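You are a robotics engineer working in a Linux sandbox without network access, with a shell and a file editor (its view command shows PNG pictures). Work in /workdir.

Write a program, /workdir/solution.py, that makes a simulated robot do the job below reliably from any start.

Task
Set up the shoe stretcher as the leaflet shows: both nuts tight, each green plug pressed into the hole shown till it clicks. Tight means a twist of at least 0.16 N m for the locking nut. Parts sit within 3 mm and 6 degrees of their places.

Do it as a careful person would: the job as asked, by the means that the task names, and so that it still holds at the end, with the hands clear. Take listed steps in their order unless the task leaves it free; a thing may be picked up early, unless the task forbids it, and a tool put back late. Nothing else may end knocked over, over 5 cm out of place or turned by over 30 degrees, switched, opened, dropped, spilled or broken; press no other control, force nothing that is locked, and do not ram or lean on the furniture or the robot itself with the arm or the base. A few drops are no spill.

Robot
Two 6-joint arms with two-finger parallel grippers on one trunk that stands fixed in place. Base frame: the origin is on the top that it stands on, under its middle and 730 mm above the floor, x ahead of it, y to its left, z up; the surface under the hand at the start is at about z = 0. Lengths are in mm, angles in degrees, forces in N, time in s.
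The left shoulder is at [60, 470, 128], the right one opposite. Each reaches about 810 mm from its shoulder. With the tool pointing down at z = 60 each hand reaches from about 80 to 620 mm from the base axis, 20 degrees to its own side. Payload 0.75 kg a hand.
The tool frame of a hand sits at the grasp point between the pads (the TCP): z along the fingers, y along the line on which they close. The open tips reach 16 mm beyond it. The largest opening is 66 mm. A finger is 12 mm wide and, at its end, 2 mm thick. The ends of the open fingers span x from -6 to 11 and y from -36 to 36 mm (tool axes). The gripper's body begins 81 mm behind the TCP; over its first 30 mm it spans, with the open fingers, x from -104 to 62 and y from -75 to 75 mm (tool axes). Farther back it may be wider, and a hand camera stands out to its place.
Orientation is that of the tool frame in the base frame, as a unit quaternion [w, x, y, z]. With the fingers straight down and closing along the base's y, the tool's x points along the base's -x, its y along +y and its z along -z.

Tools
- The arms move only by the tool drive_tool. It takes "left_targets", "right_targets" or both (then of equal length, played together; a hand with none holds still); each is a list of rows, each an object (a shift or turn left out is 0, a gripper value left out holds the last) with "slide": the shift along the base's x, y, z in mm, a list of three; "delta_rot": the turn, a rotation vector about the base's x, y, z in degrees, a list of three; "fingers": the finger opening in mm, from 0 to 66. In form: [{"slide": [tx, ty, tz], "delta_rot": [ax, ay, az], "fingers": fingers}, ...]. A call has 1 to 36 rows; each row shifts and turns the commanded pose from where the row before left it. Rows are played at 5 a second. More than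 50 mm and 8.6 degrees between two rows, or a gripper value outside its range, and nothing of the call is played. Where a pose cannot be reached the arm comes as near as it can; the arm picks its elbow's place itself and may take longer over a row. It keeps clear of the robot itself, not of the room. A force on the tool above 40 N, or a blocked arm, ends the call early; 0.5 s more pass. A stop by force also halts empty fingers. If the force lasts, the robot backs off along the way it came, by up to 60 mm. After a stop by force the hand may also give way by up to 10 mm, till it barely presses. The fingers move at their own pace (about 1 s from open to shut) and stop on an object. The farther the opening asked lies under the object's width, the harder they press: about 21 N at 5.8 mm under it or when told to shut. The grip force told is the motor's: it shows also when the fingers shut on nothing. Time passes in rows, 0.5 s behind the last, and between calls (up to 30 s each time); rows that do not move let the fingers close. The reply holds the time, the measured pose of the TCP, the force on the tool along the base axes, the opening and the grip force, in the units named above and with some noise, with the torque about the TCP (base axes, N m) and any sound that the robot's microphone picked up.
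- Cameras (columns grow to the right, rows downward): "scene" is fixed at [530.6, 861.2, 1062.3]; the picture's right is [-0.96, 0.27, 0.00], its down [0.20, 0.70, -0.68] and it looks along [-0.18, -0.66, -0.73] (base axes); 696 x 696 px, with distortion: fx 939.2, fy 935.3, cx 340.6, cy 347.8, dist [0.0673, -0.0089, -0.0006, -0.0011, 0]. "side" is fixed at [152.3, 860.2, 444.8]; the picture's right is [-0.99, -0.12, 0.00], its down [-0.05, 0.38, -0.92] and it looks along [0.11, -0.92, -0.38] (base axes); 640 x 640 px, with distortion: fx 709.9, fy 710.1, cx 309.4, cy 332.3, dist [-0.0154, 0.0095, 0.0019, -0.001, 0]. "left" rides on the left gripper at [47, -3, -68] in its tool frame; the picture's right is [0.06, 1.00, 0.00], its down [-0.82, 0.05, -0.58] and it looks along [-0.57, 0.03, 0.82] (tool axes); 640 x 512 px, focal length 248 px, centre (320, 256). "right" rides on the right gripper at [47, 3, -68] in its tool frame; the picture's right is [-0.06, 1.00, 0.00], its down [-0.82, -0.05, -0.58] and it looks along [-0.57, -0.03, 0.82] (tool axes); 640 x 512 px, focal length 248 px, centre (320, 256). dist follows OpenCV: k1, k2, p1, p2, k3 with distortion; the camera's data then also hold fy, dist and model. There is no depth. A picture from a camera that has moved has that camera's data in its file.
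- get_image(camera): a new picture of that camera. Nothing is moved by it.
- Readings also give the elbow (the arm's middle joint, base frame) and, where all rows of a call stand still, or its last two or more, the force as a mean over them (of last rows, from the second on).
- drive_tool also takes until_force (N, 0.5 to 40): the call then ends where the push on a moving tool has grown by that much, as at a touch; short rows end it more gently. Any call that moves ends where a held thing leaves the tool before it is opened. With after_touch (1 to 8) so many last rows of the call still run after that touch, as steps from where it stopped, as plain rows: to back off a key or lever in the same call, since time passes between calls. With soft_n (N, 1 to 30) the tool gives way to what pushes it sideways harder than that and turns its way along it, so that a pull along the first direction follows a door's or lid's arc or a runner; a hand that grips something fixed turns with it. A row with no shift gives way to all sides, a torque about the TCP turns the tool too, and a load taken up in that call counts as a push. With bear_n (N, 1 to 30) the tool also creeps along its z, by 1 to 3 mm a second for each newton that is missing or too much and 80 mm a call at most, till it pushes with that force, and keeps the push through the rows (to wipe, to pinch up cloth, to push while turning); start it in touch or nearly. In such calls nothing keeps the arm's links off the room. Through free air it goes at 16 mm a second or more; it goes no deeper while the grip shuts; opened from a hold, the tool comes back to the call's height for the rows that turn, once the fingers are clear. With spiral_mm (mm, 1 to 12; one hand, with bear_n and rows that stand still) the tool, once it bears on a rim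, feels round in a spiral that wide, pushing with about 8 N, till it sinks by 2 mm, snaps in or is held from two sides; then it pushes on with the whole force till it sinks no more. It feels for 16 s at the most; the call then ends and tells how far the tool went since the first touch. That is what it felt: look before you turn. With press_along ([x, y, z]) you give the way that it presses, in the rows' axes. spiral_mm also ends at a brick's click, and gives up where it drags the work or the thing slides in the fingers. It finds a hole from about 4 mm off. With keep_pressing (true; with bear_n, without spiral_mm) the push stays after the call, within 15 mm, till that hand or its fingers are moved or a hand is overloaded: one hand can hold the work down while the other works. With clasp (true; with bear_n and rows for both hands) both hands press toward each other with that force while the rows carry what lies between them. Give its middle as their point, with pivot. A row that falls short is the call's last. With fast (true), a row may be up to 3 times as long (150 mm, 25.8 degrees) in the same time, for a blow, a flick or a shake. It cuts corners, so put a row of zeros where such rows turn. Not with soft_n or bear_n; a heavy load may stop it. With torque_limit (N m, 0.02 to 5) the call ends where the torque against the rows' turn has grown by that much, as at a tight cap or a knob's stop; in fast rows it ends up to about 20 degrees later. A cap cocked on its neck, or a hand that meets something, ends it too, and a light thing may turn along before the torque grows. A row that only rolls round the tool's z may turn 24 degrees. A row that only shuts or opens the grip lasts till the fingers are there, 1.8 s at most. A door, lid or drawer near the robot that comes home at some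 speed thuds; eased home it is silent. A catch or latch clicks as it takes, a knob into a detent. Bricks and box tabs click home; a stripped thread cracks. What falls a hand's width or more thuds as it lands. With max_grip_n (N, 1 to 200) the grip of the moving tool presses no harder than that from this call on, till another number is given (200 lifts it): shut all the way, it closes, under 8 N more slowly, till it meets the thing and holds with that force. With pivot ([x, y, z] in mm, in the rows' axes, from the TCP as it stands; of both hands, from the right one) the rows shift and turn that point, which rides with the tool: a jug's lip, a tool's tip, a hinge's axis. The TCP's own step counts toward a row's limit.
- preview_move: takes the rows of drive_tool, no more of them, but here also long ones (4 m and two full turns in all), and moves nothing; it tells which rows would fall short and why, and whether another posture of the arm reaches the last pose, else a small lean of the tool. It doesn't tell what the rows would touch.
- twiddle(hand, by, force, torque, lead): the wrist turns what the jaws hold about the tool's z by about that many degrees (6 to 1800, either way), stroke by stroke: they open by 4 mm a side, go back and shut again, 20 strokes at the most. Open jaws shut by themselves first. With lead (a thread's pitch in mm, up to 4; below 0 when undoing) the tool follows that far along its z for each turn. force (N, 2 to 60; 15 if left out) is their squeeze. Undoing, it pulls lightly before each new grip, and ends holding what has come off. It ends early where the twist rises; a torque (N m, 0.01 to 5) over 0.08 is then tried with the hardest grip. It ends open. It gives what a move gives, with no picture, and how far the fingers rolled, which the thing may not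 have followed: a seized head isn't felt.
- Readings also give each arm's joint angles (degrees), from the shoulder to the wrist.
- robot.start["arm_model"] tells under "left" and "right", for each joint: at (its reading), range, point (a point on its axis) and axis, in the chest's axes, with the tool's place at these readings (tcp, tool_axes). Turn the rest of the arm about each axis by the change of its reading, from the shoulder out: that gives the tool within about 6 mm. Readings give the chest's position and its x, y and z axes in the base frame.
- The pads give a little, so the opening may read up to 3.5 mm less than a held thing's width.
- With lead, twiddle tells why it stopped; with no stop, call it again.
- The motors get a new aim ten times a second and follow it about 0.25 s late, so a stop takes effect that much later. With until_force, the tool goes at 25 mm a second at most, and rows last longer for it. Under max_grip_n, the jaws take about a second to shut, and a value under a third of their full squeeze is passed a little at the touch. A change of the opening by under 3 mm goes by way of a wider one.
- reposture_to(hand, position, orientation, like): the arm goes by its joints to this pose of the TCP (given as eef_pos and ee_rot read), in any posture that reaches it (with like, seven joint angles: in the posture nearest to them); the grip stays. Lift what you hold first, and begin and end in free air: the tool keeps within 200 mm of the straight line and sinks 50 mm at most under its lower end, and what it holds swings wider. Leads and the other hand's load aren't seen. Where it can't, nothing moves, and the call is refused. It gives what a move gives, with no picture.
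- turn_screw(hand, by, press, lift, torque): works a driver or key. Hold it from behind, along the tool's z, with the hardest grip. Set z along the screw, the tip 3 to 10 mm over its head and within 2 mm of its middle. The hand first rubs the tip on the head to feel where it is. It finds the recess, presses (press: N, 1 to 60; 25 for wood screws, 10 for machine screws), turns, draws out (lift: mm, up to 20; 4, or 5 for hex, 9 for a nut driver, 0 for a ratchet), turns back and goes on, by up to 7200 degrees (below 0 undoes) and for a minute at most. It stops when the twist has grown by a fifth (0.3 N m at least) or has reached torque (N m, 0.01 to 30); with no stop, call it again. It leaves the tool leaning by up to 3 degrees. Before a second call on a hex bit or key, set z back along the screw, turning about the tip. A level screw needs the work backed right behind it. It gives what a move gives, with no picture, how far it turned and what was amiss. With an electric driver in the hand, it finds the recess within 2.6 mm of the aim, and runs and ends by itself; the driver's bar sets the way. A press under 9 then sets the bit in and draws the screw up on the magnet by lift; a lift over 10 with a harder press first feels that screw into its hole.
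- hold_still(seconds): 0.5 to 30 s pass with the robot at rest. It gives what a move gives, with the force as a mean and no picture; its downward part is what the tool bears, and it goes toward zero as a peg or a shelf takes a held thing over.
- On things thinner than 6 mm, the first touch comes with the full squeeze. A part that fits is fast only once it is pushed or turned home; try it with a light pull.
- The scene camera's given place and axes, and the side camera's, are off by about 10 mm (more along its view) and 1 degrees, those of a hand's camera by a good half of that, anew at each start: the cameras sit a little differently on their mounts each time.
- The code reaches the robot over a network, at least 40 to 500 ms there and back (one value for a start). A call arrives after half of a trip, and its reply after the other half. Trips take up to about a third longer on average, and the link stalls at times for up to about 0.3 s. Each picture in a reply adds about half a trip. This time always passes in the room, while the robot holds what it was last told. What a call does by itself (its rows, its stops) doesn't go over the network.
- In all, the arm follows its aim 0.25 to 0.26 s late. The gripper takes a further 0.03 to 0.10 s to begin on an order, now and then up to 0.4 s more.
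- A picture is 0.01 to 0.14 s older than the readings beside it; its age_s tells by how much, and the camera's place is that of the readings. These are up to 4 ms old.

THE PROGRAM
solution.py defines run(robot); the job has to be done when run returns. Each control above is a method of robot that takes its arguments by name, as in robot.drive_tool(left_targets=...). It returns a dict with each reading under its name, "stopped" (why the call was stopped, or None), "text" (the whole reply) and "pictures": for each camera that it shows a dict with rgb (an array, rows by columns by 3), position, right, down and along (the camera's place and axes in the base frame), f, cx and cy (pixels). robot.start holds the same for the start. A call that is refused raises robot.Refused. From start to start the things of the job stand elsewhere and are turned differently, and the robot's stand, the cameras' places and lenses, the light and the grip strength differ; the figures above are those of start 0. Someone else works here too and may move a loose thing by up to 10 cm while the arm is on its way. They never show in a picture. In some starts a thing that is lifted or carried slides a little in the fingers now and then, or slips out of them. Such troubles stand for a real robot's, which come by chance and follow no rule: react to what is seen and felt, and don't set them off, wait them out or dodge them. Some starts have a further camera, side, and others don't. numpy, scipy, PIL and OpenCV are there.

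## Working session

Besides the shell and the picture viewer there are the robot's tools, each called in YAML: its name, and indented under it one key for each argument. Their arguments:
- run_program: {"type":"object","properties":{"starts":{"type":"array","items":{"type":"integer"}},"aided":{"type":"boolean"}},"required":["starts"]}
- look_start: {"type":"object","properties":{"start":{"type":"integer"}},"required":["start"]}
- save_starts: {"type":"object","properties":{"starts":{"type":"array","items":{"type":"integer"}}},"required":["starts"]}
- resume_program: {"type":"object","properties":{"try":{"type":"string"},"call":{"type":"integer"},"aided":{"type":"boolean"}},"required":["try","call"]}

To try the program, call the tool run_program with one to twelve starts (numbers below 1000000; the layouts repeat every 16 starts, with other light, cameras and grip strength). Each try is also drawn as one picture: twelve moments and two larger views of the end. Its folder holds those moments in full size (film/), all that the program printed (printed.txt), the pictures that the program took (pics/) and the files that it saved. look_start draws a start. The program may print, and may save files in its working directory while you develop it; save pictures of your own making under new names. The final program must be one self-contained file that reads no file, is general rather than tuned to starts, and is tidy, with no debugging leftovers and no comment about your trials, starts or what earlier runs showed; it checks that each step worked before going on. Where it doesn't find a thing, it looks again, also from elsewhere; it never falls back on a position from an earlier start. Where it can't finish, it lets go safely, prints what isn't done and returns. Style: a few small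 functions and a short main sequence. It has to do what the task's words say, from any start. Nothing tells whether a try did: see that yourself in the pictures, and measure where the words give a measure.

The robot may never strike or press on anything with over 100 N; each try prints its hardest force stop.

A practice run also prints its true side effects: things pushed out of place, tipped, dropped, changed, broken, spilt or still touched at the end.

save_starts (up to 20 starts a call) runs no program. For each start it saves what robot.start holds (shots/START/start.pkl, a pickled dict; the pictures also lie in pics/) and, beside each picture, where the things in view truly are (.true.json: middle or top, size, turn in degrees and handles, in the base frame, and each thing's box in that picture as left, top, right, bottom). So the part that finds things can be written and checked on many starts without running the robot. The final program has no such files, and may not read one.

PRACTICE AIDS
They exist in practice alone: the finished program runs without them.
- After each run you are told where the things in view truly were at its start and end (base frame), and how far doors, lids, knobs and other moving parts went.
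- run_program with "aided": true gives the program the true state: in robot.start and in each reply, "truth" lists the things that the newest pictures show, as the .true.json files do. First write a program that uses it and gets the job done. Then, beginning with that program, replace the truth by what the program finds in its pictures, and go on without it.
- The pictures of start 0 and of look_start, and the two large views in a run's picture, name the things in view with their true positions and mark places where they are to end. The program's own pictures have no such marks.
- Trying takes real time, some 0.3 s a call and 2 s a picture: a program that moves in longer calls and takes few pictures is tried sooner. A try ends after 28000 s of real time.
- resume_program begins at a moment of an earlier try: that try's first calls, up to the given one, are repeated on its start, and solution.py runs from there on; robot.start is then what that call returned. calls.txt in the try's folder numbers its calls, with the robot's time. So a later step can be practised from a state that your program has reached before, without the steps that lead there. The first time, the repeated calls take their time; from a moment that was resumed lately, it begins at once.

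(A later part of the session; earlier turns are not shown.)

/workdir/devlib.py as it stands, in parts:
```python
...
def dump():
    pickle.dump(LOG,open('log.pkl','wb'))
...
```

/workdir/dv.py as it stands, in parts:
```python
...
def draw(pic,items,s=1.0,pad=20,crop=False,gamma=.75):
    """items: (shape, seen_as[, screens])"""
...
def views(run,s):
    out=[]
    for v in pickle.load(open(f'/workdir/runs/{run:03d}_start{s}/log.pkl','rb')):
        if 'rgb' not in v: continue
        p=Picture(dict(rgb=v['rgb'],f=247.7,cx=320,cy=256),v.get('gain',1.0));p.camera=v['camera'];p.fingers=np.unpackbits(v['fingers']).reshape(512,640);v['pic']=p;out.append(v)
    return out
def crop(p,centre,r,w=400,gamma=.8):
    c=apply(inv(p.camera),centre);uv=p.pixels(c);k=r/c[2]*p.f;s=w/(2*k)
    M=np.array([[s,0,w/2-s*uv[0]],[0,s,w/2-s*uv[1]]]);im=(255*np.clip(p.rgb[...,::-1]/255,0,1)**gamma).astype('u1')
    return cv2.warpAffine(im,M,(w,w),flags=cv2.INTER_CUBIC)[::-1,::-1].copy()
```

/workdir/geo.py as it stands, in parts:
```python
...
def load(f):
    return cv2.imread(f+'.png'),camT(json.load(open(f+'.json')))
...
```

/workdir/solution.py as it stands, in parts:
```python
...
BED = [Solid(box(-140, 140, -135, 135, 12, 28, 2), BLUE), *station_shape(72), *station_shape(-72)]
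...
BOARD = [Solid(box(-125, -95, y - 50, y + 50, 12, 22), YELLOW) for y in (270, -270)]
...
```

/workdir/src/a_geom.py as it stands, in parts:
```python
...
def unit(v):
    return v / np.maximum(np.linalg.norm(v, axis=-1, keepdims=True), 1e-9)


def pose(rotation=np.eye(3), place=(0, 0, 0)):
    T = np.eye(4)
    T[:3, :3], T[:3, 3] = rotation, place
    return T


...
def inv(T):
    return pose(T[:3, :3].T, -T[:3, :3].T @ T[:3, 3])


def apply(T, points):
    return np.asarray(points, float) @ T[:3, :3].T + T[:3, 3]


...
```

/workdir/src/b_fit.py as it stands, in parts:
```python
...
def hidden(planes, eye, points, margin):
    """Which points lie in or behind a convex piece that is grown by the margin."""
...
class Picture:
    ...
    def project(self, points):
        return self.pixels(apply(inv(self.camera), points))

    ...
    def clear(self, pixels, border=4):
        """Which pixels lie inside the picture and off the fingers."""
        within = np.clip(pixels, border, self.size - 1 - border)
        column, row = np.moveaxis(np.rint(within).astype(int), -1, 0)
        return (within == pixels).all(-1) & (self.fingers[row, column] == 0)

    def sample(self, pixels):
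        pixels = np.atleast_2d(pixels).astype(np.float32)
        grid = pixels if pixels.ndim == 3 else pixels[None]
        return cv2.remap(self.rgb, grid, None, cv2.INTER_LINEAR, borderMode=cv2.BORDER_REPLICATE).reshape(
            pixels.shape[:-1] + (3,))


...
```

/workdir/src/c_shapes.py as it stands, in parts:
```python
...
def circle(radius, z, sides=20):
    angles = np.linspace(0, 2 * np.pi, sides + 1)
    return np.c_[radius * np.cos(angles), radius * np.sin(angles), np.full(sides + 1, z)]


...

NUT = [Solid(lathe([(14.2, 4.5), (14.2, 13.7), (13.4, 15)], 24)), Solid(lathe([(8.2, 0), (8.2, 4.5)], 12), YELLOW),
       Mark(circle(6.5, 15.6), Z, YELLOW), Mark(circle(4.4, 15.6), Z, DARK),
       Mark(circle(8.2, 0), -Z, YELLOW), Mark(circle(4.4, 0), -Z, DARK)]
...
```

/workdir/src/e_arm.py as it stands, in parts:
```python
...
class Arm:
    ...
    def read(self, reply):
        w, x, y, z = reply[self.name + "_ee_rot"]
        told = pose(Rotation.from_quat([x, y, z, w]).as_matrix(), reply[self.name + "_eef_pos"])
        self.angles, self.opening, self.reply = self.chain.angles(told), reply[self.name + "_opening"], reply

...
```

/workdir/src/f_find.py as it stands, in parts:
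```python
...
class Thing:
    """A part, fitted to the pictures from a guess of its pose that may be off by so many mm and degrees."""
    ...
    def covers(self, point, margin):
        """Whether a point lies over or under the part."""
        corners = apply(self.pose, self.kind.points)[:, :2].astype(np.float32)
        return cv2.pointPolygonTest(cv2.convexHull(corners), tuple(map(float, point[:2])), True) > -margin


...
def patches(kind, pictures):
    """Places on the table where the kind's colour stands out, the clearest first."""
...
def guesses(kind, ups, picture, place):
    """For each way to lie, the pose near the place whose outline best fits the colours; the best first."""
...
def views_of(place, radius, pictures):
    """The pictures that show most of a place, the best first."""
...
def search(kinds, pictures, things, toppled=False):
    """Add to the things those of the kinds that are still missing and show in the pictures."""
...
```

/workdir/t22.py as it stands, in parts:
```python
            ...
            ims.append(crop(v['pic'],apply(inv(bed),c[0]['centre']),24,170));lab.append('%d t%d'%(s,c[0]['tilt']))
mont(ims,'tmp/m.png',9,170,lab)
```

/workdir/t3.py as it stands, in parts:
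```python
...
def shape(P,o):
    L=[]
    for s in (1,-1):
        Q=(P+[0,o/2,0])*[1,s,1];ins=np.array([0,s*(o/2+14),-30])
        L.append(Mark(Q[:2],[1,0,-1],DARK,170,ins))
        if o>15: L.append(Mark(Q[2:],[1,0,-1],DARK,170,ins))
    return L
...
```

```bash
cd /workdir && cat devlib.py dv.py t23.py mock.py mk.sh; cat lay.py; python3 lay.py | head -120
```

```text
import os, pickle, time
np.set_printoptions(precision=2, suppress=True, linewidth=200)
LOG=[]
def note(*a):
    print(*a,file=open('log.txt','a'))
def keep(arm,picture,tag,**k):
    LOG.append(dict(tag=tag,hand=arm.name,rgb=np.clip(picture.rgb/arm.gain,0,255).round().astype('u1'),gain=arm.gain,camera=picture.camera,fingers=np.packbits(picture.fingers),tool=arm.tool,mount=arm.mount,opening=arm.opening,angles=arm.angles,lead=arm.lead,**k))
def dump():
    pickle.dump(LOG,open('log.pkl','wb'))
def lean_pose(x,y,z,yaw=0,lean=0,side=0):
    return shift(x,y,z)@turn(Z,yaw)@turn(Y,-lean)@turn(X,side)@DOWN
def truth_pose(t,bed):
    return inv(bed)@shift(*t['centre'])@turn(Z,t['yaw']+90)
def truth_bed(truth):
    t=[t for t in truth if 'bed' in t['name']][0]
    return shift(t['centre'][0],t['centre'][1],0)@turn(Z,t['yaw']+90)
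PARTS={'long pale':(140,-1,PALE),'short pale':(120,1,PALE),'long dark':(140,1,RED),'short dark':(120,-1,RED)}
def truth_part(t,bed):
    """shape, pose"""
    T=truth_pose(t,bed);n=t['name']
    if 'toe' in n:
        L,b,tint=PARTS[n[:-10]];return toe_shape(L,b,tint),T@shift(L/2,-b*18.5,-26)
    if 'heel' in n: return heel_shape(PALE if 'pale' in n else RED),T@shift(-2.5,0,-20)
    return (NUT,T@shift(z=-8)) if 'nut' in n else (PLUG,T@shift(z=-11))
def fit_part(pictures,shape,T,cov,reaches):
    c=shift(*shape[0].points.mean(0))
    f=Fit([Sight(p,shape,inv(p.camera)@T@c,inv(c)) for p in pictures],cov,reaches)
    return T@c@f.correction@inv(c),f
def look(a,tag,**k):
    p=a.picture();c0=p.camera
    if tag=='first': a.find_mount(p)
    f=a.locate(p,BED+BOARD);note(a.name,tag,'sup %.2f n %d'%(f.support,f.count),difference(c0,p.camera).round(1),'t',a.reply['time_s']);keep(a,p,tag,support=f.support,**k)
    return p
def setup(robot,both=True):
    truth=robot.start['truth'];bed=truth_bed(truth)
    arms=[Arm(robot,'left',1),Arm(robot,'right',-1)]
    for a in arms:
        a.base=inv(bed)
        a.line(shift(z=max(0,250-a.tool[2,3]))@a.tool);park(a)
    for a in arms:
        s=a.side
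        for k,P in enumerate([(-80,s*130,260,0,-8),(-40,s*260,200,0,-12),(-20,s*130,160,-s*70,-10),(-70,s*60,170,s*50,10)]):
            a.swing_to(lean_pose(*P));look(a,'first' if k==0 else 'bed')
        park(a)
    return arms,truth,bed
def park(a): a.swing_to(a.base@lean_pose(300,a.side*500,260))
def up(a,z): a.line(shift(z=max(0,z-a.tool[2,3]))@a.tool)
def travel(a,T,z=170):
    up(a,z);a.swing_to(shift(z=max(0,z-T[2,3]))@T);a.line(T)
def state(a):
    r=a.reply;return 'open %.1f grip %.1f F %s'%(a.opening,r[a.name+'_grasp_force'],np.array(r[a.name+'_force']))+' '+' | '.join(l for l in r['text'].split('\n') if not l.startswith(('left','right','time','chest')))[:300]
def pick(a,shape,T,G,opening,tag):
    travel(a,T@G@shift(z=-50));a.grip(opening)
    p=look(a,tag+' pre');T1,f=fit_part([p],shape,T,spread_of(3,3,.7,.5,.5,3),(8,4,2.5));note('  part',difference(T,T1),'sup %.2f'%f.support);T=T1
    a.line(T@G@shift(z=-12));a.settle(T@G@shift(z=-12),(1,1,2),2);a.line(T@G);note('  at',difference(T@G,a.tool))
    a.grip(0);a.grip(0);note('  shut',difference(T@G,a.tool),state(a));H=inv(a.tool)@T
    a.line(shift(z=40)@a.tool,.5)
    p=look(a,tag+' held',held=H);T1,f=fit_part([p],shape,p.camera@inv(a.mount)@H,spread_of(2,1,2,2,4,2),(10,6,4,2.5));H1=a.mount@inv(p.camera)@T1
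    note('  held',difference(H,H1),'sup %.2f n %d'%(f.support,f.count),state(a));LOG[-1]['held']=H1;LOG[-1]['shape']=tag
    return T,H1
def grasp_of(name):
    if 'toe' in name: return shift(-PARTS[name[:-10]][0]*.43,PARTS[name[:-10]][1]*18.7,32)@DOWN@shift(x=-3.5)
    if 'heel' in name: return shift(0,0,25)@DOWN@shift(x=-3.5)
    return (shift(0,0,21) if 'nut' in name else shift(0,0,24.5))@DOWN@shift(x=-3.5)

class Spy:
    """logs stops, sounds, and keeps the newest truth"""
    def __init__(m,robot): m.r=robot;m.start=robot.start;m.Refused=robot.Refused;m.truth=robot.start.get('truth');m.n=0
    def __getattr__(m,name):
        def call(**k):
            m.n+=1;r=getattr(m.r,name)(**k)
            if name=='get_image': m.truth=r.get('truth')
            else:
                extra=' | '.join(l for l in r['text'].split('\n') if l.strip() and not l.startswith(('left_','right_','time_s','chest')))
                if r.get('stopped') or name!='drive_tool' or 'ound' in extra or 'lick' in extra: note('   [%d %s t%.0f] %s :: %s'%(m.n,name,r.get('time_s',0),r.get('stopped'),extra[:400]))
            return r
        return call
def true_of(robot,bed,name,near):
    c=[(truth_part(t,bed)[1],t) for t in robot.truth if t['name']==name]
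    if not c: return 'unseen'
    T,t=min(c,key=lambda x:np.linalg.norm(x[0][:3,3]-near[:3,3]))
    return '%s yaw %.1f tilt %s'%(T[:3,3]-near[:3,3],difference(near,T)[5],t['tilt'])
import os
os.environ['OPENBLAS_NUM_THREADS']='1'
import glob,pickle,json,time,sys
for _f in sorted(glob.glob('/workdir/src/[a-y]_*.py')): exec(compile(open(_f).read(),_f,'exec'))
from mont import mont
np.set_printoptions(precision=2, suppress=True, linewidth=200)
def camT(p): return pose(Rotation.from_matrix(np.array([p['right'],p['down'],p['along']],float).T).as_matrix(),p['position'])
def toolT(r,h):
    q=r[h+'_ee_rot'];return pose(Rotation.from_quat([*q[1:],q[0]]).as_matrix(),r[h+'_eef_pos'])
def loadpic(f):
    d=json.load(open(f+'.json'));d['rgb']=cv2.imread(f+'.png')[...,::-1];return d
def draw(pic,items,s=1.0,pad=20,crop=False,gamma=.75):
    """items: (shape, seen_as[, screens])"""
    U=[pic.pixels(apply(it[1],outline(pic,it[0],it[1],it[2] if len(it)>2 else (),3000)[0])) for it in items]
    im=(255*np.clip(pic.rgb[...,::-1]/255,0,1)**gamma).astype('u1');x0=y0=0
    if crop is not False:
        A=np.vstack(U) if crop is True else np.array(crop)
        if len(A):
            c=(A.min(0)+A.max(0))/2;r=int(min((A.max(0)-A.min(0)).max()/2+pad,255));x0,y0=np.clip(c-r,0,pic.size-2*r).astype(int);im=im[y0:y0+2*r,x0:x0+2*r]
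    if s>20: s=s/im.shape[1]
    c=cv2.resize(im,None,fx=s,fy=s,interpolation=cv2.INTER_CUBIC)
    for k,uv in enumerate(U):
        for p in (uv-[x0,y0]+.5)*s-.5: cv2.circle(c,tuple(np.round(p*8).astype(int)),5,[(255,0,255),(255,255,0),(0,0,255),(0,255,255)][k%4],-1,cv2.LINE_AA,3)
    return c
def views(run,s):
    out=[]
    for v in pickle.load(open(f'/workdir/runs/{run:03d}_start{s}/log.pkl','rb')):
        if 'rgb' not in v: continue
        p=Picture(dict(rgb=v['rgb'],f=247.7,cx=320,cy=256),v.get('gain',1.0));p.camera=v['camera'];p.fingers=np.unpackbits(v['fingers']).reshape(512,640);v['pic']=p;out.append(v)
    return out
def crop(p,centre,r,w=400,gamma=.8):
    c=apply(inv(p.camera),centre);uv=p.pixels(c);k=r/c[2]*p.f;s=w/(2*k)
    M=np.array([[s,0,w/2-s*uv[0]],[0,s,w/2-s*uv[1]]]);im=(255*np.clip(p.rgb[...,::-1]/255,0,1)**gamma).astype('u1')
    return cv2.warpAffine(im,M,(w,w),flags=cv2.INTER_CUBIC)[::-1,::-1].copy()
from dv import *
exec(open('devlib.py').read())
for s in map(int,sys.argv[1:] or (16,17,19,21,22,23,27,28,30,31)):
    last=pickle.load(open(f'runs/015_start{s}/log.pkl','rb'))[-1];bed=last['bed'];V=[v for v in views(15,s) if v['tag']=='survey']
    P=[v['pic'] for v in V];things=[];t0=time.process_time();TRIED.clear();n=[]
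    for fam in FAMILIES: search(fam,P,things);n.append(len(TRIED))
    out=[];used=set();sup=[]
    for t in last['truth']:
        nme=t['name']
        if not any(k in nme for k in('block','nut','plug')): continue
        c=apply(inv(bed),t['centre']);m=[(np.linalg.norm(th.middle-c),i) for i,th in enumerate(things) if th.kind.name in nme]
        if m and min(m)[0]<12: d,i=min(m);used.add(i);sup.append('%d'%(things[i].support*100));
        else: out.append('MISS %s %s best %.2f'%(nme,c.round(),max([f.support for p,F in TRIED for f in F if np.linalg.norm(f.middle-c)<15 and f.kind.name in nme],default=-1)))
    out+=['FALSE %s %s %.2f'%(th.kind.name,th.middle.round(),th.support) for i,th in enumerate(things) if i not in used]
    C=np.array([apply(inv(bed),t['centre']) for t in last['truth'] if any(k in t['name'] for k in('block','nut','plug'))]);N=[t['name'] for t in last['truth'] if any(k in t['name'] for k in('block','nut','plug'))]
    wrong=max([(f.support,f.kind.name) for p,F in TRIED for f in F if not any(np.linalg.norm(c-f.middle)<25 and f.kind.name in k for c,k in zip(C,N))])
    print(s,'%.1fs'%(time.process_time()-t0),n,' '.join(sup),'| wrong %.2f %s'%wrong,*out)
"""kinematic stub: catches crashes and row limits"""
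import pickle,runpy,sys,os,json,glob,numpy as np
g=runpy.run_path('/workdir/solution.py');globals().update({k:v for k,v in g.items() if not k.startswith('__')})
s=int(sys.argv[1])
class R:
    start=pickle.load(open(f'/workdir/shots/{s%16}/start.pkl','rb'))
    class Refused(Exception): pass
    def __init__(m):
        seen={}
        for f in sorted(glob.glob(f'/workdir/shots/{s%16}/pics/*.true.json')):
            d=json.load(open(f))
            for t in (d if isinstance(d,list) else d['things']): seen[str(t['centre'])]=t
        m.start['truth']=list(seen.values());m.T={};m.t=0;m.o={'left':66,'right':66};m.M={};m.n=0;m.q={}
        for h in m.o:
            q=m.start[h+'_ee_rot'];m.T[h]=pose(Rotation.from_quat([*q[1:],q[0]]).as_matrix(),m.start[h+'_eef_pos']);m.M[h]=inv(m.T[h])@camera_pose(m.start['pictures'][h])
            c=Chain(1 if h=='left' else -1);q=c.angles(m.T[h]);m.T[h]=c.tool(q-droop(q));m.q[h]=q
    def now(m,h):
        c=Chain(1 if h=='left' else -1);q=c.angles(m.T[h]);q=q+droop(q);m.q[h]=np.clip(m.q[h],q-FRICTION*1.1,q+FRICTION*1.1);return c.tool(m.q[h])
    def reply(m):
        r=dict(m.start,stopped=None,text='',time_s=m.t)
        for h in m.T:
            T=m.now(h);q=Rotation.from_matrix(T[:3,:3]).as_quat();r[h+'_eef_pos']=T[:3,3];r[h+'_ee_rot']=[q[3],*q[:3]];r[h+'_opening']=m.o[h]
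        return r
    def drive_tool(m,**k):
        for h in m.T:
            rows=k.get(h+'_targets',[]);assert len(rows)<=36
            for r in rows:
                assert np.linalg.norm(r['slide'])<50 and np.linalg.norm(r['delta_rot'])<8.6,r
                m.T[h]=moved(m.T[h],np.r_[r['slide'],r['delta_rot']]);m.o[h]=r.get('fingers',m.o[h]);m.t+=.2;m.now(h)
        m.t+=.7;return m.reply()
    def hold_still(m,seconds): return m.reply()
    def twiddle(m,**k): return m.reply()
    def get_image(m,camera):
        m.n+=1;C=m.now(camera)@m.M[camera] if camera in m.M else np.eye(4)
        return dict(pictures={camera:dict(rgb=np.zeros((512,640,3),'u1'),f=247.7,cx=320,cy=256,position=C[:3,3],right=C[:3,0],down=C[:3,1],along=C[:3,2])},truth=m.start['truth'])
d=f'/workdir/tmp/mock_start{s}';os.makedirs(d,exist_ok=True);os.chdir(d)
if os.path.exists('log.txt'): os.remove('log.txt')
r=R();g['run'](r);print('time',r.t,'pics',r.n)
cd /workdir; cat src/[a-y]_*.py devlib.py ${1:-exp.py} > solution.py; python3 -c "import runpy;runpy.run_path('solution.py')"
import json,glob,sys
def things(s):
    seen={}
    for f in sorted(glob.glob(f'/workdir/shots/{s}/pics/*.true.json')):
        for t in json.load(open(f))['things']: seen[str(t['centre'])]=t
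    return list(seen.values())
if __name__=='__main__':
  for s in range(16):
    print(s,' | '.join('%s %d,%d,%d%s%s'%(''.join(w[0] for w in t['name'].split()),*t['centre'],' y%d'%t['yaw'] if 'block' in t['name'] else '',' t%d'%t['tilt'] if t['tilt'] else '') for t in things(s) if any(k in t['name'] for k in('block','nut','plug','leaf'))))
0 lptb 380,133,38 y-90 | sptb 390,212,38 y-90 | phb 412,300,32 y-90 | ldtb 139,-234,33 y-82 t6 | sdtb 390,-322,38 y-90 | dhb 412,-410,32 y-90 | bp 482,210,23 | bp 165,186,11 | ln 180,142,8 | bp 491,-334,23 | bp 415,-243,23 | ln 516,-414,14 t90 | ssl 628,-26,133
1 lptb 380,133,38 y-90 | sptb 390,212,38 y-90 | phb 412,300,32 y-90 | ldtb 380,-243,38 y-90 | sdtb 406,-321,38 y88 | dhb 412,-410,32 y-90 | bp 496,262,23 | bp 524,147,12 t139 | ln 259,131,20 | bp 272,-235,23 | bp 130,-284,10 t90 | ln 279,-445,20 | ssl 630,-55,133
2 lptb 380,183,38 y-90 | sptb 390,262,38 y-90 | phb 412,350,32 y-90 | ldtb 380,-193,38 y-90 | sdtb 390,-272,38 y-90 | dhb 412,-360,32 y-90 | bp 148,259,11 | bp 154,77,11 | ln 208,224,20 | bp 238,-347,23 | bp 293,-350,23 | ln 142,-192,8 | ssl 620,90,133
3 lptb 381,134,38 y-90 | sptb 153,128,33 y-88 t7 | phb 413,301,32 y-90 | ldtb 424,-247,38 y-114 | sdtb 160,-310,26 y176 | dhb 414,-406,32 y-90 | bp 257,155,23 | bp 503,290,23 | ln 311,301,20 | bp 459,-542,10 t90 | bp 376,-316,23 | ln 297,-382,20 | ssl 619,-44,133
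4 lptb 380,83,38 y-90 | sptb 390,162,38 y-90 | phb 412,250,32 y-90 | ldtb 445,-282,38 y-86 | sdtb 141,-245,26 y-154 | dhb 412,-460,32 y-90 | bp 204,145,23 | bp 144,15,11 | ln 248,88,20 | bp 329,-383,23 | bp 280,-318,23 | ln 271,-452,20 | ssl 636,-75,133
5 lptb 380,133,38 y-90 | sptb 390,212,38 y-90 | phb 412,300,32 y-90 | ldtb 380,-243,38 y-90 | sdtb 390,-322,38 y-90 | dhb 412,-410,32 y-90 | bp 156,190,11 | bp 474,348,27 t2 | ln 226,136,20 | bp 429,-528,11 t180 | bp 152,-214,11 | ln 184,-335,12 t47 | ssl 634,-46,133
6 lptb 380,183,38 y-90 | sptb 390,262,38 y-90 | phb 412,350,32 y-90 | ldtb 380,-193,38 y-90 | sdtb 455,-277,38 y97 | dhb 412,-360,32 y-90 | bp 178,32,11 | bp 164,239,11 | ln 163,191,8 | bp 446,-442,11 | bp 240,-246,26 | ln 488,-382,20 | ssl 633,-2,133
7 lptb 380,133,38 y-90 | sptb 490,209,38 y-112 | phb 412,300,32 y-90 | ldtb 380,-243,38 y-90 | sdtb 390,-322,38 y-90 | dhb 412,-410,32 y-90 | bp 152,143,11 | bp 157,91,11 | ln 183,187,10 t23 | bp 159,-146,11 | bp 152,-230,11 | ln 149,-345,8 | ssl 630,-55,133
8 lptb 380,133,38 y-90 | sptb 146,40,26 y-9 | phb 412,300,32 y-90 | ldtb 380,-243,38 y-90 | sdtb 390,-322,38 y-90 | dhb 412,-410,32 y-90 | bp 155,-47,11 | bp 494,318,23 | ln 481,245,20 | bp 161,-172,11 | bp 293,-501,11 | ln 234,-246,20 | ssl 638,-28,133
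9 lptb 399,194,38 y94 | sptb 390,262,38 y-90 | phb 412,350,32 y-90 | ldtb 380,-193,38 y-90 | sdtb 390,-272,38 y-90 | dhb 412,-360,32 y-90 | bp 164,231,11 | bp 471,367,23 | ln 310,350,20 | bp 174,-52,11 | bp 295,-505,10 t90 | ln 258,-382,20 | ssl 617,-25,133
10 lptb 380,133,38 y-90 | sptb 390,212,38 y-90 | phb 412,300,32 y-90 | ldtb 244,-235,38 y83 | sdtb 390,-322,38 y-90 | dhb 412,-410,32 y-90 | bp 153,189,11 | bp 163,-39,11 | ln 310,300,20 | bp 169,-75,11 | bp 279,-418,23 | ln 489,-269,20 | ssl 630,-55,133
11 lptb 380,133,38 y-90 | sptb 154,-75,26 y-16 | phb 412,300,32 y-90 | ldtb 380,-243,38 y-90 | sdtb 390,-322,38 y-90 | dhb 412,-410,32 y-90 | bp 148,116,11 | bp 258,149,23 | ln 155,47,8 | bp 243,-423,23 | bp 129,-289,9 t46 | ln 333,-376,20 | ssl 638,-47,133
12 lptb 380,133,38 y-90 | sptb 390,212,38 y-90 | phb 412,300,32 y-90 | ldtb 380,-243,38 y-90 | sdtb 501,-346,38 y9 | dhb 412,-410,32 y-90 | bp 245,113,23 | bp 164,176,11 | ln 177,129,14 t90 | bp 427,-494,11 | bp 245,-392,23 | ln 341,-443,20 | ssl 625,-49,133
13 lptb 380,83,38 y-90 | sptb 390,162,38 y-90 | phb 412,250,32 y-90 | ldtb 413,-290,38 y-96 | sdtb 390,-372,38 y-90 | dhb 412,-460,32 y-90 | bp 206,57,23 | bp 157,145,11 | ln 310,250,20 | bp 287,-538,11 | bp 157,-183,11 | ln 207,-475,20
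14 lptb 136,-4,26 y-144 | sptb 390,212,38 y-90 | phb 412,300,32 y-90 | ldtb 380,-243,38 y-90 | sdtb 390,-322,38 y-90 | dhb 412,-410,32 y-90 | bp 496,225,23 | bp 152,-106,11 | ln 154,107,8 | bp 278,-418,23 t180 | bp 230,-412,23 | ln 260,-253,20 | ssl 633,-85,133
15 lptb 380,183,38 y-90 | sptb 390,262,38 y-90 | phb 412,350,32 y-90 | ldtb 380,-193,38 y-90 | sdtb 175,-336,33 y-157 t19 | dhb 412,-360,32 y-90 | bp 181,225,11 | bp 451,456,11 t180 | ln 245,165,20 | bp 184,-27,11 | bp 272,-234,23 | ln 454,-446,8 | ssl 633,-13,133
```

View /workdir/start0/pics/000_scene.png

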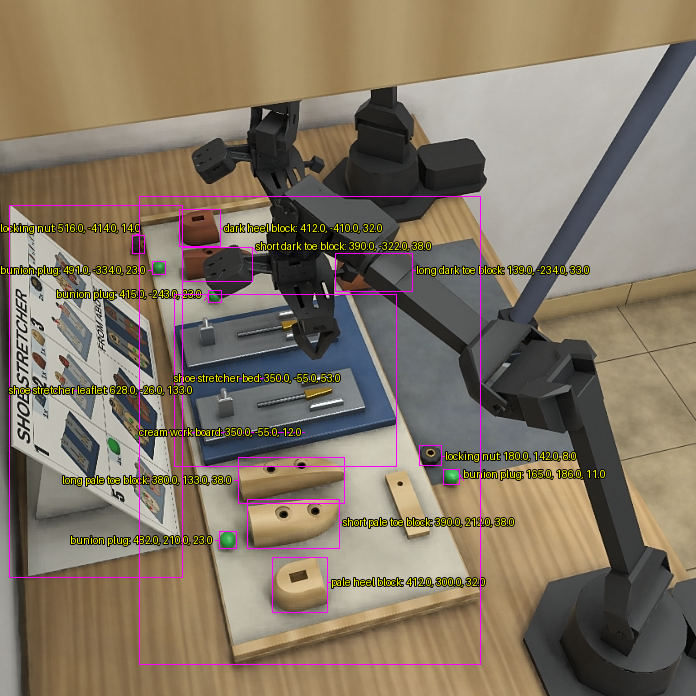

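```bash
cd /workdir && cat > t25.py <<'E'
from dv import *
exec(open('devlib.py').read())
ims=[]
for s in (16,17,19,21,22,23,27,28,30,31):
    last=pickle.load(open(f'runs/015_start{s}/log.pkl','rb'))[-1];bed=last['bed'];P=[v['pic'] for v in views(15,s) if v['tag']=='survey']
    for t in last['truth']:
        if 'nut' in t['name']:
            c=apply(inv(bed),t['centre'])
            V=views_of(c,17,P)[:2]
            for p in V+V[:2-len(V)]:
                im=crop(p,c,30,120);cv2.putText(im,'%d t%d'%(s,t['tilt']),(2,10),0,.35,(0,0,255));ims.append(im)
while len(ims)%10: ims.append(ims[0]*0)
cv2.imwrite('tmp/m.png',np.vstack([np.hstack(ims[i:i+10]) for i in range(0,len(ims),10)]))
E
python3 t25.py; cat t22.py; cat mont.py
```

```text
from dv import *
ims=[];lab=[]
for s in (16,17,19,21,22,23,27,30):
    for v in views(15,s):
        if v['tag']!='close': continue
        bed=pickle.load(open(f'runs/015_start{s}/log.pkl','rb'))[-1]['bed']
        c=[t for t in v['truth'] if t['name']==v['name'] and np.linalg.norm(apply(inv(bed),t['centre'])-v['centre'])<15]
        if c and (c[0]['tilt'] or c[0]['centre'][2]==26):
            ims.append(crop(v['pic'],apply(inv(bed),c[0]['centre']),24,170));lab.append('%d t%d'%(s,c[0]['tilt']))
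mont(ims,'tmp/m.png',9,170,lab)
import sys,cv2,numpy as np
def mont(files,out,cols=4,w=500,labels=None):
    ims=[]
    for i,f in enumerate(files):
        im=cv2.imread(f) if isinstance(f,str) else f
        h=int(im.shape[0]*w/im.shape[1])
        im=cv2.resize(im,(w,h),interpolation=cv2.INTER_AREA if w<im.shape[1] else cv2.INTER_CUBIC)
        t=labels[i] if labels else (f[-28:] if isinstance(f,str) else str(i))
        cv2.putText(im,t,(4,14),0,0.45,(0,255,255),1)
        ims.append(im)
    H=max(i.shape[0] for i in ims)
    ims=[cv2.copyMakeBorder(i,0,H-i.shape[0],0,0,0) for i in ims]
    while len(ims)%cols: ims.append(np.zeros_like(ims[0]))
    cv2.imwrite(out,np.vstack([np.hstack(ims[r:r+cols]) for r in range(0,len(ims),cols)]))
if __name__=='__main__':
    mont(sys.argv[4:],sys.argv[1],int(sys.argv[2]),int(sys.argv[3]))
```

View /workdir/tmp/m.png

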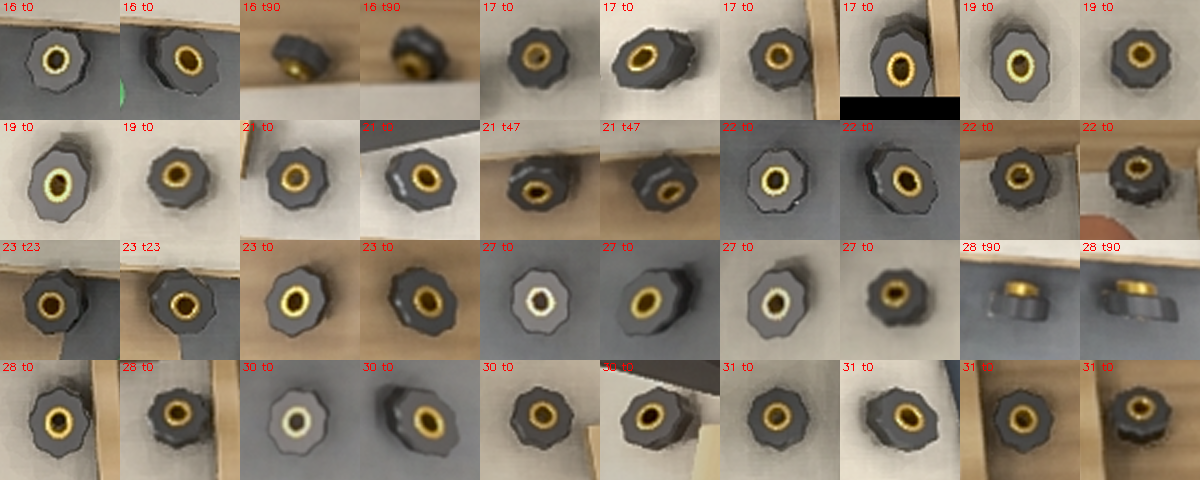

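```bash
cd /workdir && sed -i 's/NUT = \[Solid(lathe(\[(14.2, 4.5), (14.2, 13.7), (13.4, 15)\], 24)),/NUT = [Solid(lathe([(14.2, 4.5), (14.2, 13.7), (13.4, 15)], 24), DARK),/' src/c_shapes.py && cat > t26.py <<'E'
from dv import *
exec(open('devlib.py').read())
KN=np.vstack([circle(10.5,15,12),circle(11.5,4.5,12),circle(14.2,9,16)]);BR=np.vstack([circle(5.5,15.6,12),circle(6.3,0,12),circle(8.2,2,12)])
def col(f,V,pts):
    out=[]
    for p in V:
        eye=inv(f.pose)@p.camera[:,3];vis=~np.any([hidden(s.planes,eye[:3],pts,-.3) for s in NUT[:2]],0)
        uv=p.project(apply(f.pose,pts[vis]));out.append(p.sample(uv)[p.clear(uv)] if vis.any() else np.zeros((0,3)))
    return np.vstack(out)
R=[]
for s in (16,17,19,21,22,23,27,28,30,31):
    last=pickle.load(open(f'runs/015_start{s}/log.pkl','rb'))[-1];bed=last['bed'];P=[v['pic'] for v in views(15,s) if v['tag']=='survey']
    things=[]
    for fam in FAMILIES[:3]: search(fam,P,things)
    C=[apply(inv(bed),t['centre']) for t in last['truth'] if 'nut' in t['name']]
    t0=time.process_time()
    for rank,place in enumerate(patches(NUTS,P)[:150]):
        if any(t.covers(place,10) for t in things): continue
        V=views_of(place,17,P)[:2]
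        if not V: continue
        F=[Thing(NUTS,g,V,(8,8,6,8,8,8),(4,2.5)) for g in guesses(NUTS,NUTS.ups,V[0],place)[:3]]
        for f in F:
            k,b=col(f,V,KN),col(f,V,BR)
            if len(k) and len(b): R.append((s,rank,min(np.linalg.norm(c-f.middle) for c in C),f.support,k,b,f.middle,f.pose[2,2],min(np.linalg.norm((c-place)[:2]) for c in C)))
    print(s,time.process_time()-t0,[r[1] for r in R if r[0]==s and r[2]<5])
pickle.dump(R,open('tmp/nuts.pkl','wb'))
E
python3 t26.py
```

```text
16 27.734782079000002 [8, 8, 8]
17 18.14483575 [9, 9, 13, 13, 13]
19 24.20826744700001 [6, 6, 6, 9, 9]
21 19.099701222999997 [3, 3, 3, 49, 49, 49]
22 24.143979350999984 [24, 24, 24]
23 26.128222185999988 [11, 11, 11, 108, 108]
27 27.73621838699998 [9, 9]
28 19.77952699399998 [10, 25, 25]
30 22.106043406000026 [8, 8]
31 33.902621005000015 [7, 7, 7, 11, 57]
```

```bash
cd /workdir && cat > t27.py <<'E'
from dv import *
exec(open('devlib.py').read())
ims=[]
for s in (16,17,19,21,22,23,27,28,30,31):
    last=pickle.load(open(f'runs/015_start{s}/log.pkl','rb'))[-1];bed=last['bed'];P=[v['pic'] for v in views(15,s) if v['tag']=='survey']
    C=[apply(inv(bed),t['centre']) for t in last['truth'] if 'nut' in t['name']]
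    cells = np.stack(np.meshgrid(np.arange(-290, 260, 1.5), np.arange(-620, 620, 1.5), [14.0]), -1)[:, :, 0]
    best=np.zeros(cells.shape[:2]);o=[[] for c in C]
    for p in P:
        uv=p.project(cells);seen=p.clear(uv)&(unit(cells - p.camera[:3, 3])[..., 2] < -0.55)
        rgb=p.sample(uv);L=np.log(rgb+5);u=L[...,0]-L[...,1];v=L[...,1]-L[...,2]
        grey=(np.clip(1.5-(abs(u)+abs(v))/.15,0,1)*np.clip((150-rgb[...,1])/30,0,1)*seen).astype('f4')
        y=(v*seen).astype('f4')
        hat=np.min([cv2.morphologyEx(y,cv2.MORPH_TOPHAT,k) for k in (np.ones((1,15),'u1'),np.ones((15,1),'u1'),np.eye(11,dtype='u1'),np.eye(11,dtype='u1')[::-1].copy())],0)
        sc=cv2.GaussianBlur(hat,(0,0),2.5)*cv2.GaussianBlur(grey,(0,0),6)
        best=np.maximum(best,sc)
        for k,c in enumerate(C):
            m=np.linalg.norm(cells[...,:2]-c[:2],axis=-1)<12
            if seen[m].all(): o[k].append('%.2f'%v[m].max())
    peaks=(best>.003)&(best==cv2.dilate(best,np.ones((17,17))));i=np.argsort(-best[peaks]);pl=cells[peaks][i];sc=best[peaks][i]
    off=~((abs(pl[:,0])<140)&(abs(pl[:,1])<135));pl=pl[off];sc=sc[off]
    print(s,[[(int(r),'%.3f'%sc[r]) for r in np.flatnonzero(np.linalg.norm(pl[:,:2]-c[:2],axis=1)<16)[:1]] for c in C],'others',[(*map(int,pl[r,:2]),'%.3f'%sc[r]) for r in range(7) if min(np.linalg.norm(pl[r,:2]-c[:2]) for c in C)>16][:4],o)
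E
python3 t27.py
```

```text
16 [[(0, '0.582')], [(2, '0.056')]] others [(-185, 233, '0.087'), (239, 163, '0.033'), (245, 179, '0.030'), (-272, -483, '0.029')] [['1.79', '2.25'], ['1.45', '1.77']]
17 [[(0, '0.358')], [(1, '0.295')]] others [(-212, -228, '0.143'), (229, -107, '0.031'), (233, -86, '0.028'), (-243, 577, '0.027')] [['1.59', '1.94'], ['1.33', '2.25', '1.96']]
19 [[(0, '0.411')], [(1, '0.341')]] others [(229, 164, '0.036'), (217, -75, '0.027'), (200, -75, '0.027'), (236, 91, '0.024')] [['1.99', '1.88', '2.17'], ['2.01', '2.14', '1.92']]
21 [[(0, '0.404')], [(4, '0.072')]] others [(-194, -161, '0.164'), (-194, 236, '0.076'), (230, -95, '0.033'), (259, 65, '0.025')] [['1.42', '2.30', '0.74'], ['1.72', '1.95']]
22 [[(0, '0.503')], [(1, '0.194')]] others [(-179, 35, '0.138'), (-180, 241, '0.067'), (-245, 527, '0.032'), (242, 151, '0.029')] [['2.03', '1.95', '1.95'], ['1.91', '1.02']]
23 [[(0, '0.417')], [(1, '0.261')]] others [(-188, 146, '0.212'), (-185, -90, '0.203'), (-201, 193, '0.172'), (-192, -176, '0.157')] [['1.63', '1.77'], ['2.02', '2.18']]
27 [[(0, '0.618')], [(1, '0.279')]] others [(-197, 172, '0.195'), (-213, -234, '0.112'), (259, 64, '0.041'), (259, 187, '0.040')] [['0.61', '1.90', '2.17'], ['1.66', '1.16', '1.66']]
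28 [[(0, '0.293')], [(1, '0.293')]] others [(-182, 215, '0.123'), (-179, 230, '0.095'), (208, -80, '0.026'), (224, -81, '0.024')] [['1.11', '1.04', '1.44'], ['1.98', '2.00', '2.07']]
30 [[(0, '0.553')], [(1, '0.168')]] others [(-203, -56, '0.162'), (-245, 583, '0.033'), (223, -180, '0.032'), (233, -119, '0.030')] [['0.55', '2.00', '1.77'], ['0.63', '2.17', '1.92']]
31 [[(0, '0.341')], [(2, '0.189')]] others [(-173, -24, '0.117'), (-176, 229, '0.083'), (-248, 530, '0.028'), (220, -155, '0.024')] [['1.74', '2.33', '1.39'], ['2.07', '2.15']]
```

```bash
cd /workdir && grep -n "survey\|bed\|first" runs/015_start23/log.txt | head -20; cat > t28.py <<'E'
from dv import *
from lay import things
V=[v for v in views(15,23) if v['tag']=='survey']
ims=[draw(v['pic'],[(BED+BOARD,inv(v['pic'].camera))],1.0) for v in V if v['support']<.5]
print([round(v['support'],2) for v in V]);cv2.imwrite('tmp/m.png',np.hstack(ims))
for s in range(16):
    print(s,[(t['centre'],t['size'],t['yaw'],t['tilt']) for t in things(s) if 'leaf' in t['name']],[(t['centre'],t['yaw']) for t in things(s) if 'bed' in t['name'] or 'board' in t['name']])
E
python3 t28.py; tail -60 runs/011_start2/solution.py | cut -c1-260
```

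```text
1:left mount 1.05 bed True [30. 25.  0.  0.  0.  0.] [0.95 0.98 1.01] cpu 0.9
2:left bed sup 0.87 n 393 [ 0.2 -1.  -1.8  0.1 -0.3 -0.2] t 17.1
3:left bed sup 0.87 n 447 [-0.1 -0.2  0.1  0.2 -0.   0. ] t 22.8
4:left survey sup 0.93 n 330 [ 0.2 -0.2 -0.6  0.1  0.1  0. ] t 26.8
5:left survey sup 0.21 n 361 [-0.1  0.1  0.5 -0.  -0.1  0. ] t 30.3
6:left survey sup 0.93 n 326 [ 0.1 -0.5 -1.5  0.  -0.2  0.1] t 33.6
7:left survey sup 0.97 n 311 [-0.3  0.4  0.2 -0.  -0.  -0.2] t 36.6
17:right mount 1.03 bed True [20. -5.  0.  0.  0.  0.] [0.99 1.03 1.08] cpu 0.2
18:right bed sup 0.82 n 385 [-0.5 -0.9 -2.1 -0.1 -0.2  0.2] t 118.9
19:right bed sup 0.85 n 469 [-1.5 -0.3  0.3 -0.4  0.1  0. ] t 124.6
20:right survey sup 0.92 n 340 [-0.3  1.2  0.7  0.3 -0.1  0. ] t 128.6
21:right survey sup 0.86 n 352 [ 0.3 -2.5 -1.5 -0.   0.1 -0. ] t 131.6
22:right survey sup 0.86 n 306 [ 0.2 -0.5  0.3  0.  -0.1 -0.2] t 134.7
23:right survey sup 0.98 n 309 [ 0.1  0.1  0.2 -0.  -0.2  0.2] t 137.7
[np.float64(0.93), np.float64(0.21), np.float64(0.93), np.float64(0.97), np.float64(0.92), np.float64(0.86), np.float64(0.86), np.float64(0.98)]
0 [([628.0, -26.0, 133.0], [420.0, 193.0, 265.0], -92.0, 0)] [([350.0, -55.0, 53.0], -90.0), ([350.0, -55.0, 12.0], -90.0)]
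1 [([630.0, -55.0, 133.0], [420.0, 193.0, 265.0], -90.0, 0)] [([350.0, -55.0, 53.0], -90.0), ([350.0, -55.0, 12.0], -90.0)]
2 [([620.0, 90.0, 133.0], [420.0, 193.0, 265.0], -90.0, 0)] [([350.0, -5.0, 53.0], -90.0), ([350.0, -5.0, 12.0], -90.0)]
3 [([619.0, -44.0, 133.0], [420.0, 193.0, 265.0], -90.0, 0)] [([351.0, -54.0, 53.0], -90.0), ([351.0, -54.0, 12.0], -90.0)]
4 [([636.0, -75.0, 133.0], [420.0, 193.0, 265.0], -90.0, 0)] [([350.0, -105.0, 53.0], -90.0), ([350.0, -105.0, 12.0], -90.0)]
5 [([634.0, -46.0, 133.0], [420.0, 193.0, 265.0], -92.0, 0)] [([350.0, -55.0, 53.0], -90.0), ([350.0, -55.0, 12.0], -90.0)]
6 [([633.0, -2.0, 133.0], [420.0, 193.0, 265.0], -91.0, 0)] [([350.0, -5.0, 53.0], -90.0), ([350.0, -5.0, 12.0], -90.0)]
7 [([630.0, -55.0, 133.0], [420.0, 193.0, 265.0], -90.0, 0)] [([350.0, -55.0, 53.0], -90.0), ([350.0, -55.0, 12.0], -90.0)]
8 [([638.0, -28.0, 133.0], [420.0, 193.0, 265.0], -91.0, 0)] [([350.0, -55.0, 53.0], -90.0), ([350.0, -55.0, 12.0], -90.0)]
9 [([617.0, -25.0, 133.0], [420.0, 193.0, 265.0], -90.0, 0)] [([350.0, -5.0, 53.0], -90.0), ([350.0, -5.0, 12.0], -90.0)]
10 [([630.0, -55.0, 133.0], [420.0, 193.0, 265.0], -90.0, 0)] [([350.0, -55.0, 53.0], -90.0), ([350.0, -55.0, 12.0], -90.0)]
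11 [([638.0, -47.0, 133.0], [420.0, 193.0, 265.0], -91.0, 0)] [([350.0, -55.0, 53.0], -90.0), ([350.0, -55.0, 12.0], -90.0)]
12 [([625.0, -49.0, 133.0], [420.0, 193.0, 265.0], -90.0, 0)] [([350.0, -55.0, 53.0], -90.0), ([350.0, -55.0, 12.0], -90.0)]
13 [] [([350.0, -105.0, 53.0], -90.0), ([350.0, -105.0, 12.0], -90.0)]
14 [([633.0, -85.0, 133.0], [420.0, 193.0, 265.0], -90.0, 0)] [([350.0, -55.0, 53.0], -90.0), ([350.0, -55.0, 12.0], -90.0)]
15 [([633.0, -13.0, 133.0], [420.0, 193.0, 265.0], -91.0, 0)] [([350.0, -5.0, 53.0], -90.0), ([350.0, -5.0, 12.0], -90.0)]
def aim(robot,bed,a,shape,H,goal,name,placed,tag):
    p=a.picture();c0=p.camera
    f=a.locate(p,[(s,a.tool@H) for s in shape if s.planes is not None]+placed)
    T1,g=fit_part([p],shape,p.camera@inv(a.mount)@H,spread_of(1,.7,.7,1,2,1),(6,4,2.5));H1=a.mount@inv(p.camera)@T1
    if 'nut' in name or 'plug' in name: H1=H1
    note(' ',tag,'loc %.2f n %d'%(f.support,f.count),difference(c0,p.camera).round(1),'part %.2f n %d'%(g.support,g.count),difference(H,H1).round(1),'off',difference(goal,a.tool@H1).round(1),'tool-vs-cam',difference(a.tool@a.mount,p.camera).round(1)[:3])
    note('     truth-est',true_of(robot,bed,name,T1),'truth-goal',true_of(robot,bed,name,goal))
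    keep(a,p,name+' '+tag,held=H1)
    return H1
def put(robot,bed,a,shape,H,goal,entry,name,placed,push=4):
    def tool_for(h,H):
        T=shift(z=h)@goal@inv(H);P,k=leaned(a,T,goal[:3,3]+[0,0,h],1);return P
    travel(a,tool_for(entry+25,H),150);H=aim(robot,bed,a,shape,H,goal,name,placed,'high')
    a.line(tool_for(entry+6,H),.5);H=aim(robot,bed,a,shape,H,goal,name,placed,'low')
    g=goal
    if 'nut' in name or 'plug' in name: g=shift(*goal[:3,3])@turn(Z,heading((a.tool@H)[:3,0]))
    ok=a.nudge(H,g);note('  nudged',ok,difference(goal,a.tool@H))
    H=aim(robot,bed,a,shape,H,goal,name,placed,'nudged');a.nudge(H,g)
    h=(a.tool@H)[2,3]-goal[2,3];start=a.tool
    for z in sorted({entry-2,entry-6,entry-18,0,-push},reverse=True):
        if z<-push: continue
        a.line(shift(z=z-h)@start,.2);note('  down to',z,difference(goal,a.tool@H),state(a)[:60])
    return H
def release(robot,bed,a,name,goal,by=8):
    a.grip(a.opening+by);a.line(shift(z=70)@a.tool,.5);look(a,name+' after');note('  RESULT',name,true_of(robot,bed,name,goal))
def run(robot):
    robot=Spy(robot)
    (L,R),truth,bed=setup(robot)
    placed=[]
    def find(name,side,skip=0):
        c=[t for t in truth if t['name']==name and (t['centre'][1]-bed[1,3])*side>0]
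        return sorted(c,key=lambda t:-t['centre'][0])[skip]
    def fetch(a,t,lean_for=None):
        n=t['name'];shape,T=truth_part(t,bed);G=grasp_of(n)
        travel(a,shift(z=120)@shift(*T[:3,3])@DOWN);look(a,'seek')
        c=[u for u in robot.truth if u['name']==n]
        if c: shape,T=truth_part(min(c,key=lambda u:np.linalg.norm(np.subtract(u['centre'],t['centre']))),bed)
        if 'nut' in n or 'plug' in n: T=shift(*T[:3,3])
        if 'nut' in n: G=shift(z=19.5)@DOWN
        if lean_for is not None:
            P,k=leaned(a,shift(z=54)@lean_for@G,lean_for[:3,3]+[0,0,54+G[2,3]],4);note('lean',k);G=inv(shift(z=54)@lean_for)@P
        return shape,pick(a,shape,T,G,66 if 'heel' in n else 54 if 'toe' in n else 44 if 'nut' in n else 36,n)[1]
    try:
      for a,c in ((L,'pale'),(R,'dark')):
        s=a.side;y=72*s
        n=c+' heel block';goal=shift(95,y,40);shape,H=fetch(a,find(n,s),goal);put(robot,bed,a,shape,H,goal,54,n,placed);release(robot,bed,a,n,goal,12);placed.append((shape[0],goal))
        n='locking nut';goal=shift(95,y,94);shape,H=fetch(a,find(n,s));H=put(robot,bed,a,shape,H,goal,0,n,placed,6)
        for k in range(4):
            a.read(robot.twiddle(hand=a.name,by=1800,force=15,torque=.25,lead=1.25));note('  tw',difference(goal,a.tool@H),state(a)[:60]);a.aim=a.angles
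            p=a.picture();keep(a,p,'twiddled');note('     nut',true_of(robot,bed,n,goal))
            if (a.tool@H)[2,3]<81.5 and k: break
        up(a,170);look(a,'nut after');note('  RESULT',true_of(robot,bed,n,goal))
        for size in ('long','short'):
            n=f'{size} {c} toe block';length,b,_=PARTS[f'{size} {c}'];goal=shift(10,y+9*b,40);t=find(n,s)
            if abs(t['yaw']+90)>60: continue
            shape,H=fetch(a,t);put(robot,bed,a,shape,H,goal,8,n,placed);release(robot,bed,a,n,goal,9);placed.append((shape[0],goal))
            n='bunion plug';goal=goal@shift(*toe_holes(length,b)[int(b>0)])@shift(z=-7)
            shape,H=fetch(a,find(n,s,int(size=='short')));put(robot,bed,a,shape,H,goal,7,n,placed,10);release(robot,bed,a,n,goal,12)
        up(a,200);park(a)
    finally: dump()
```

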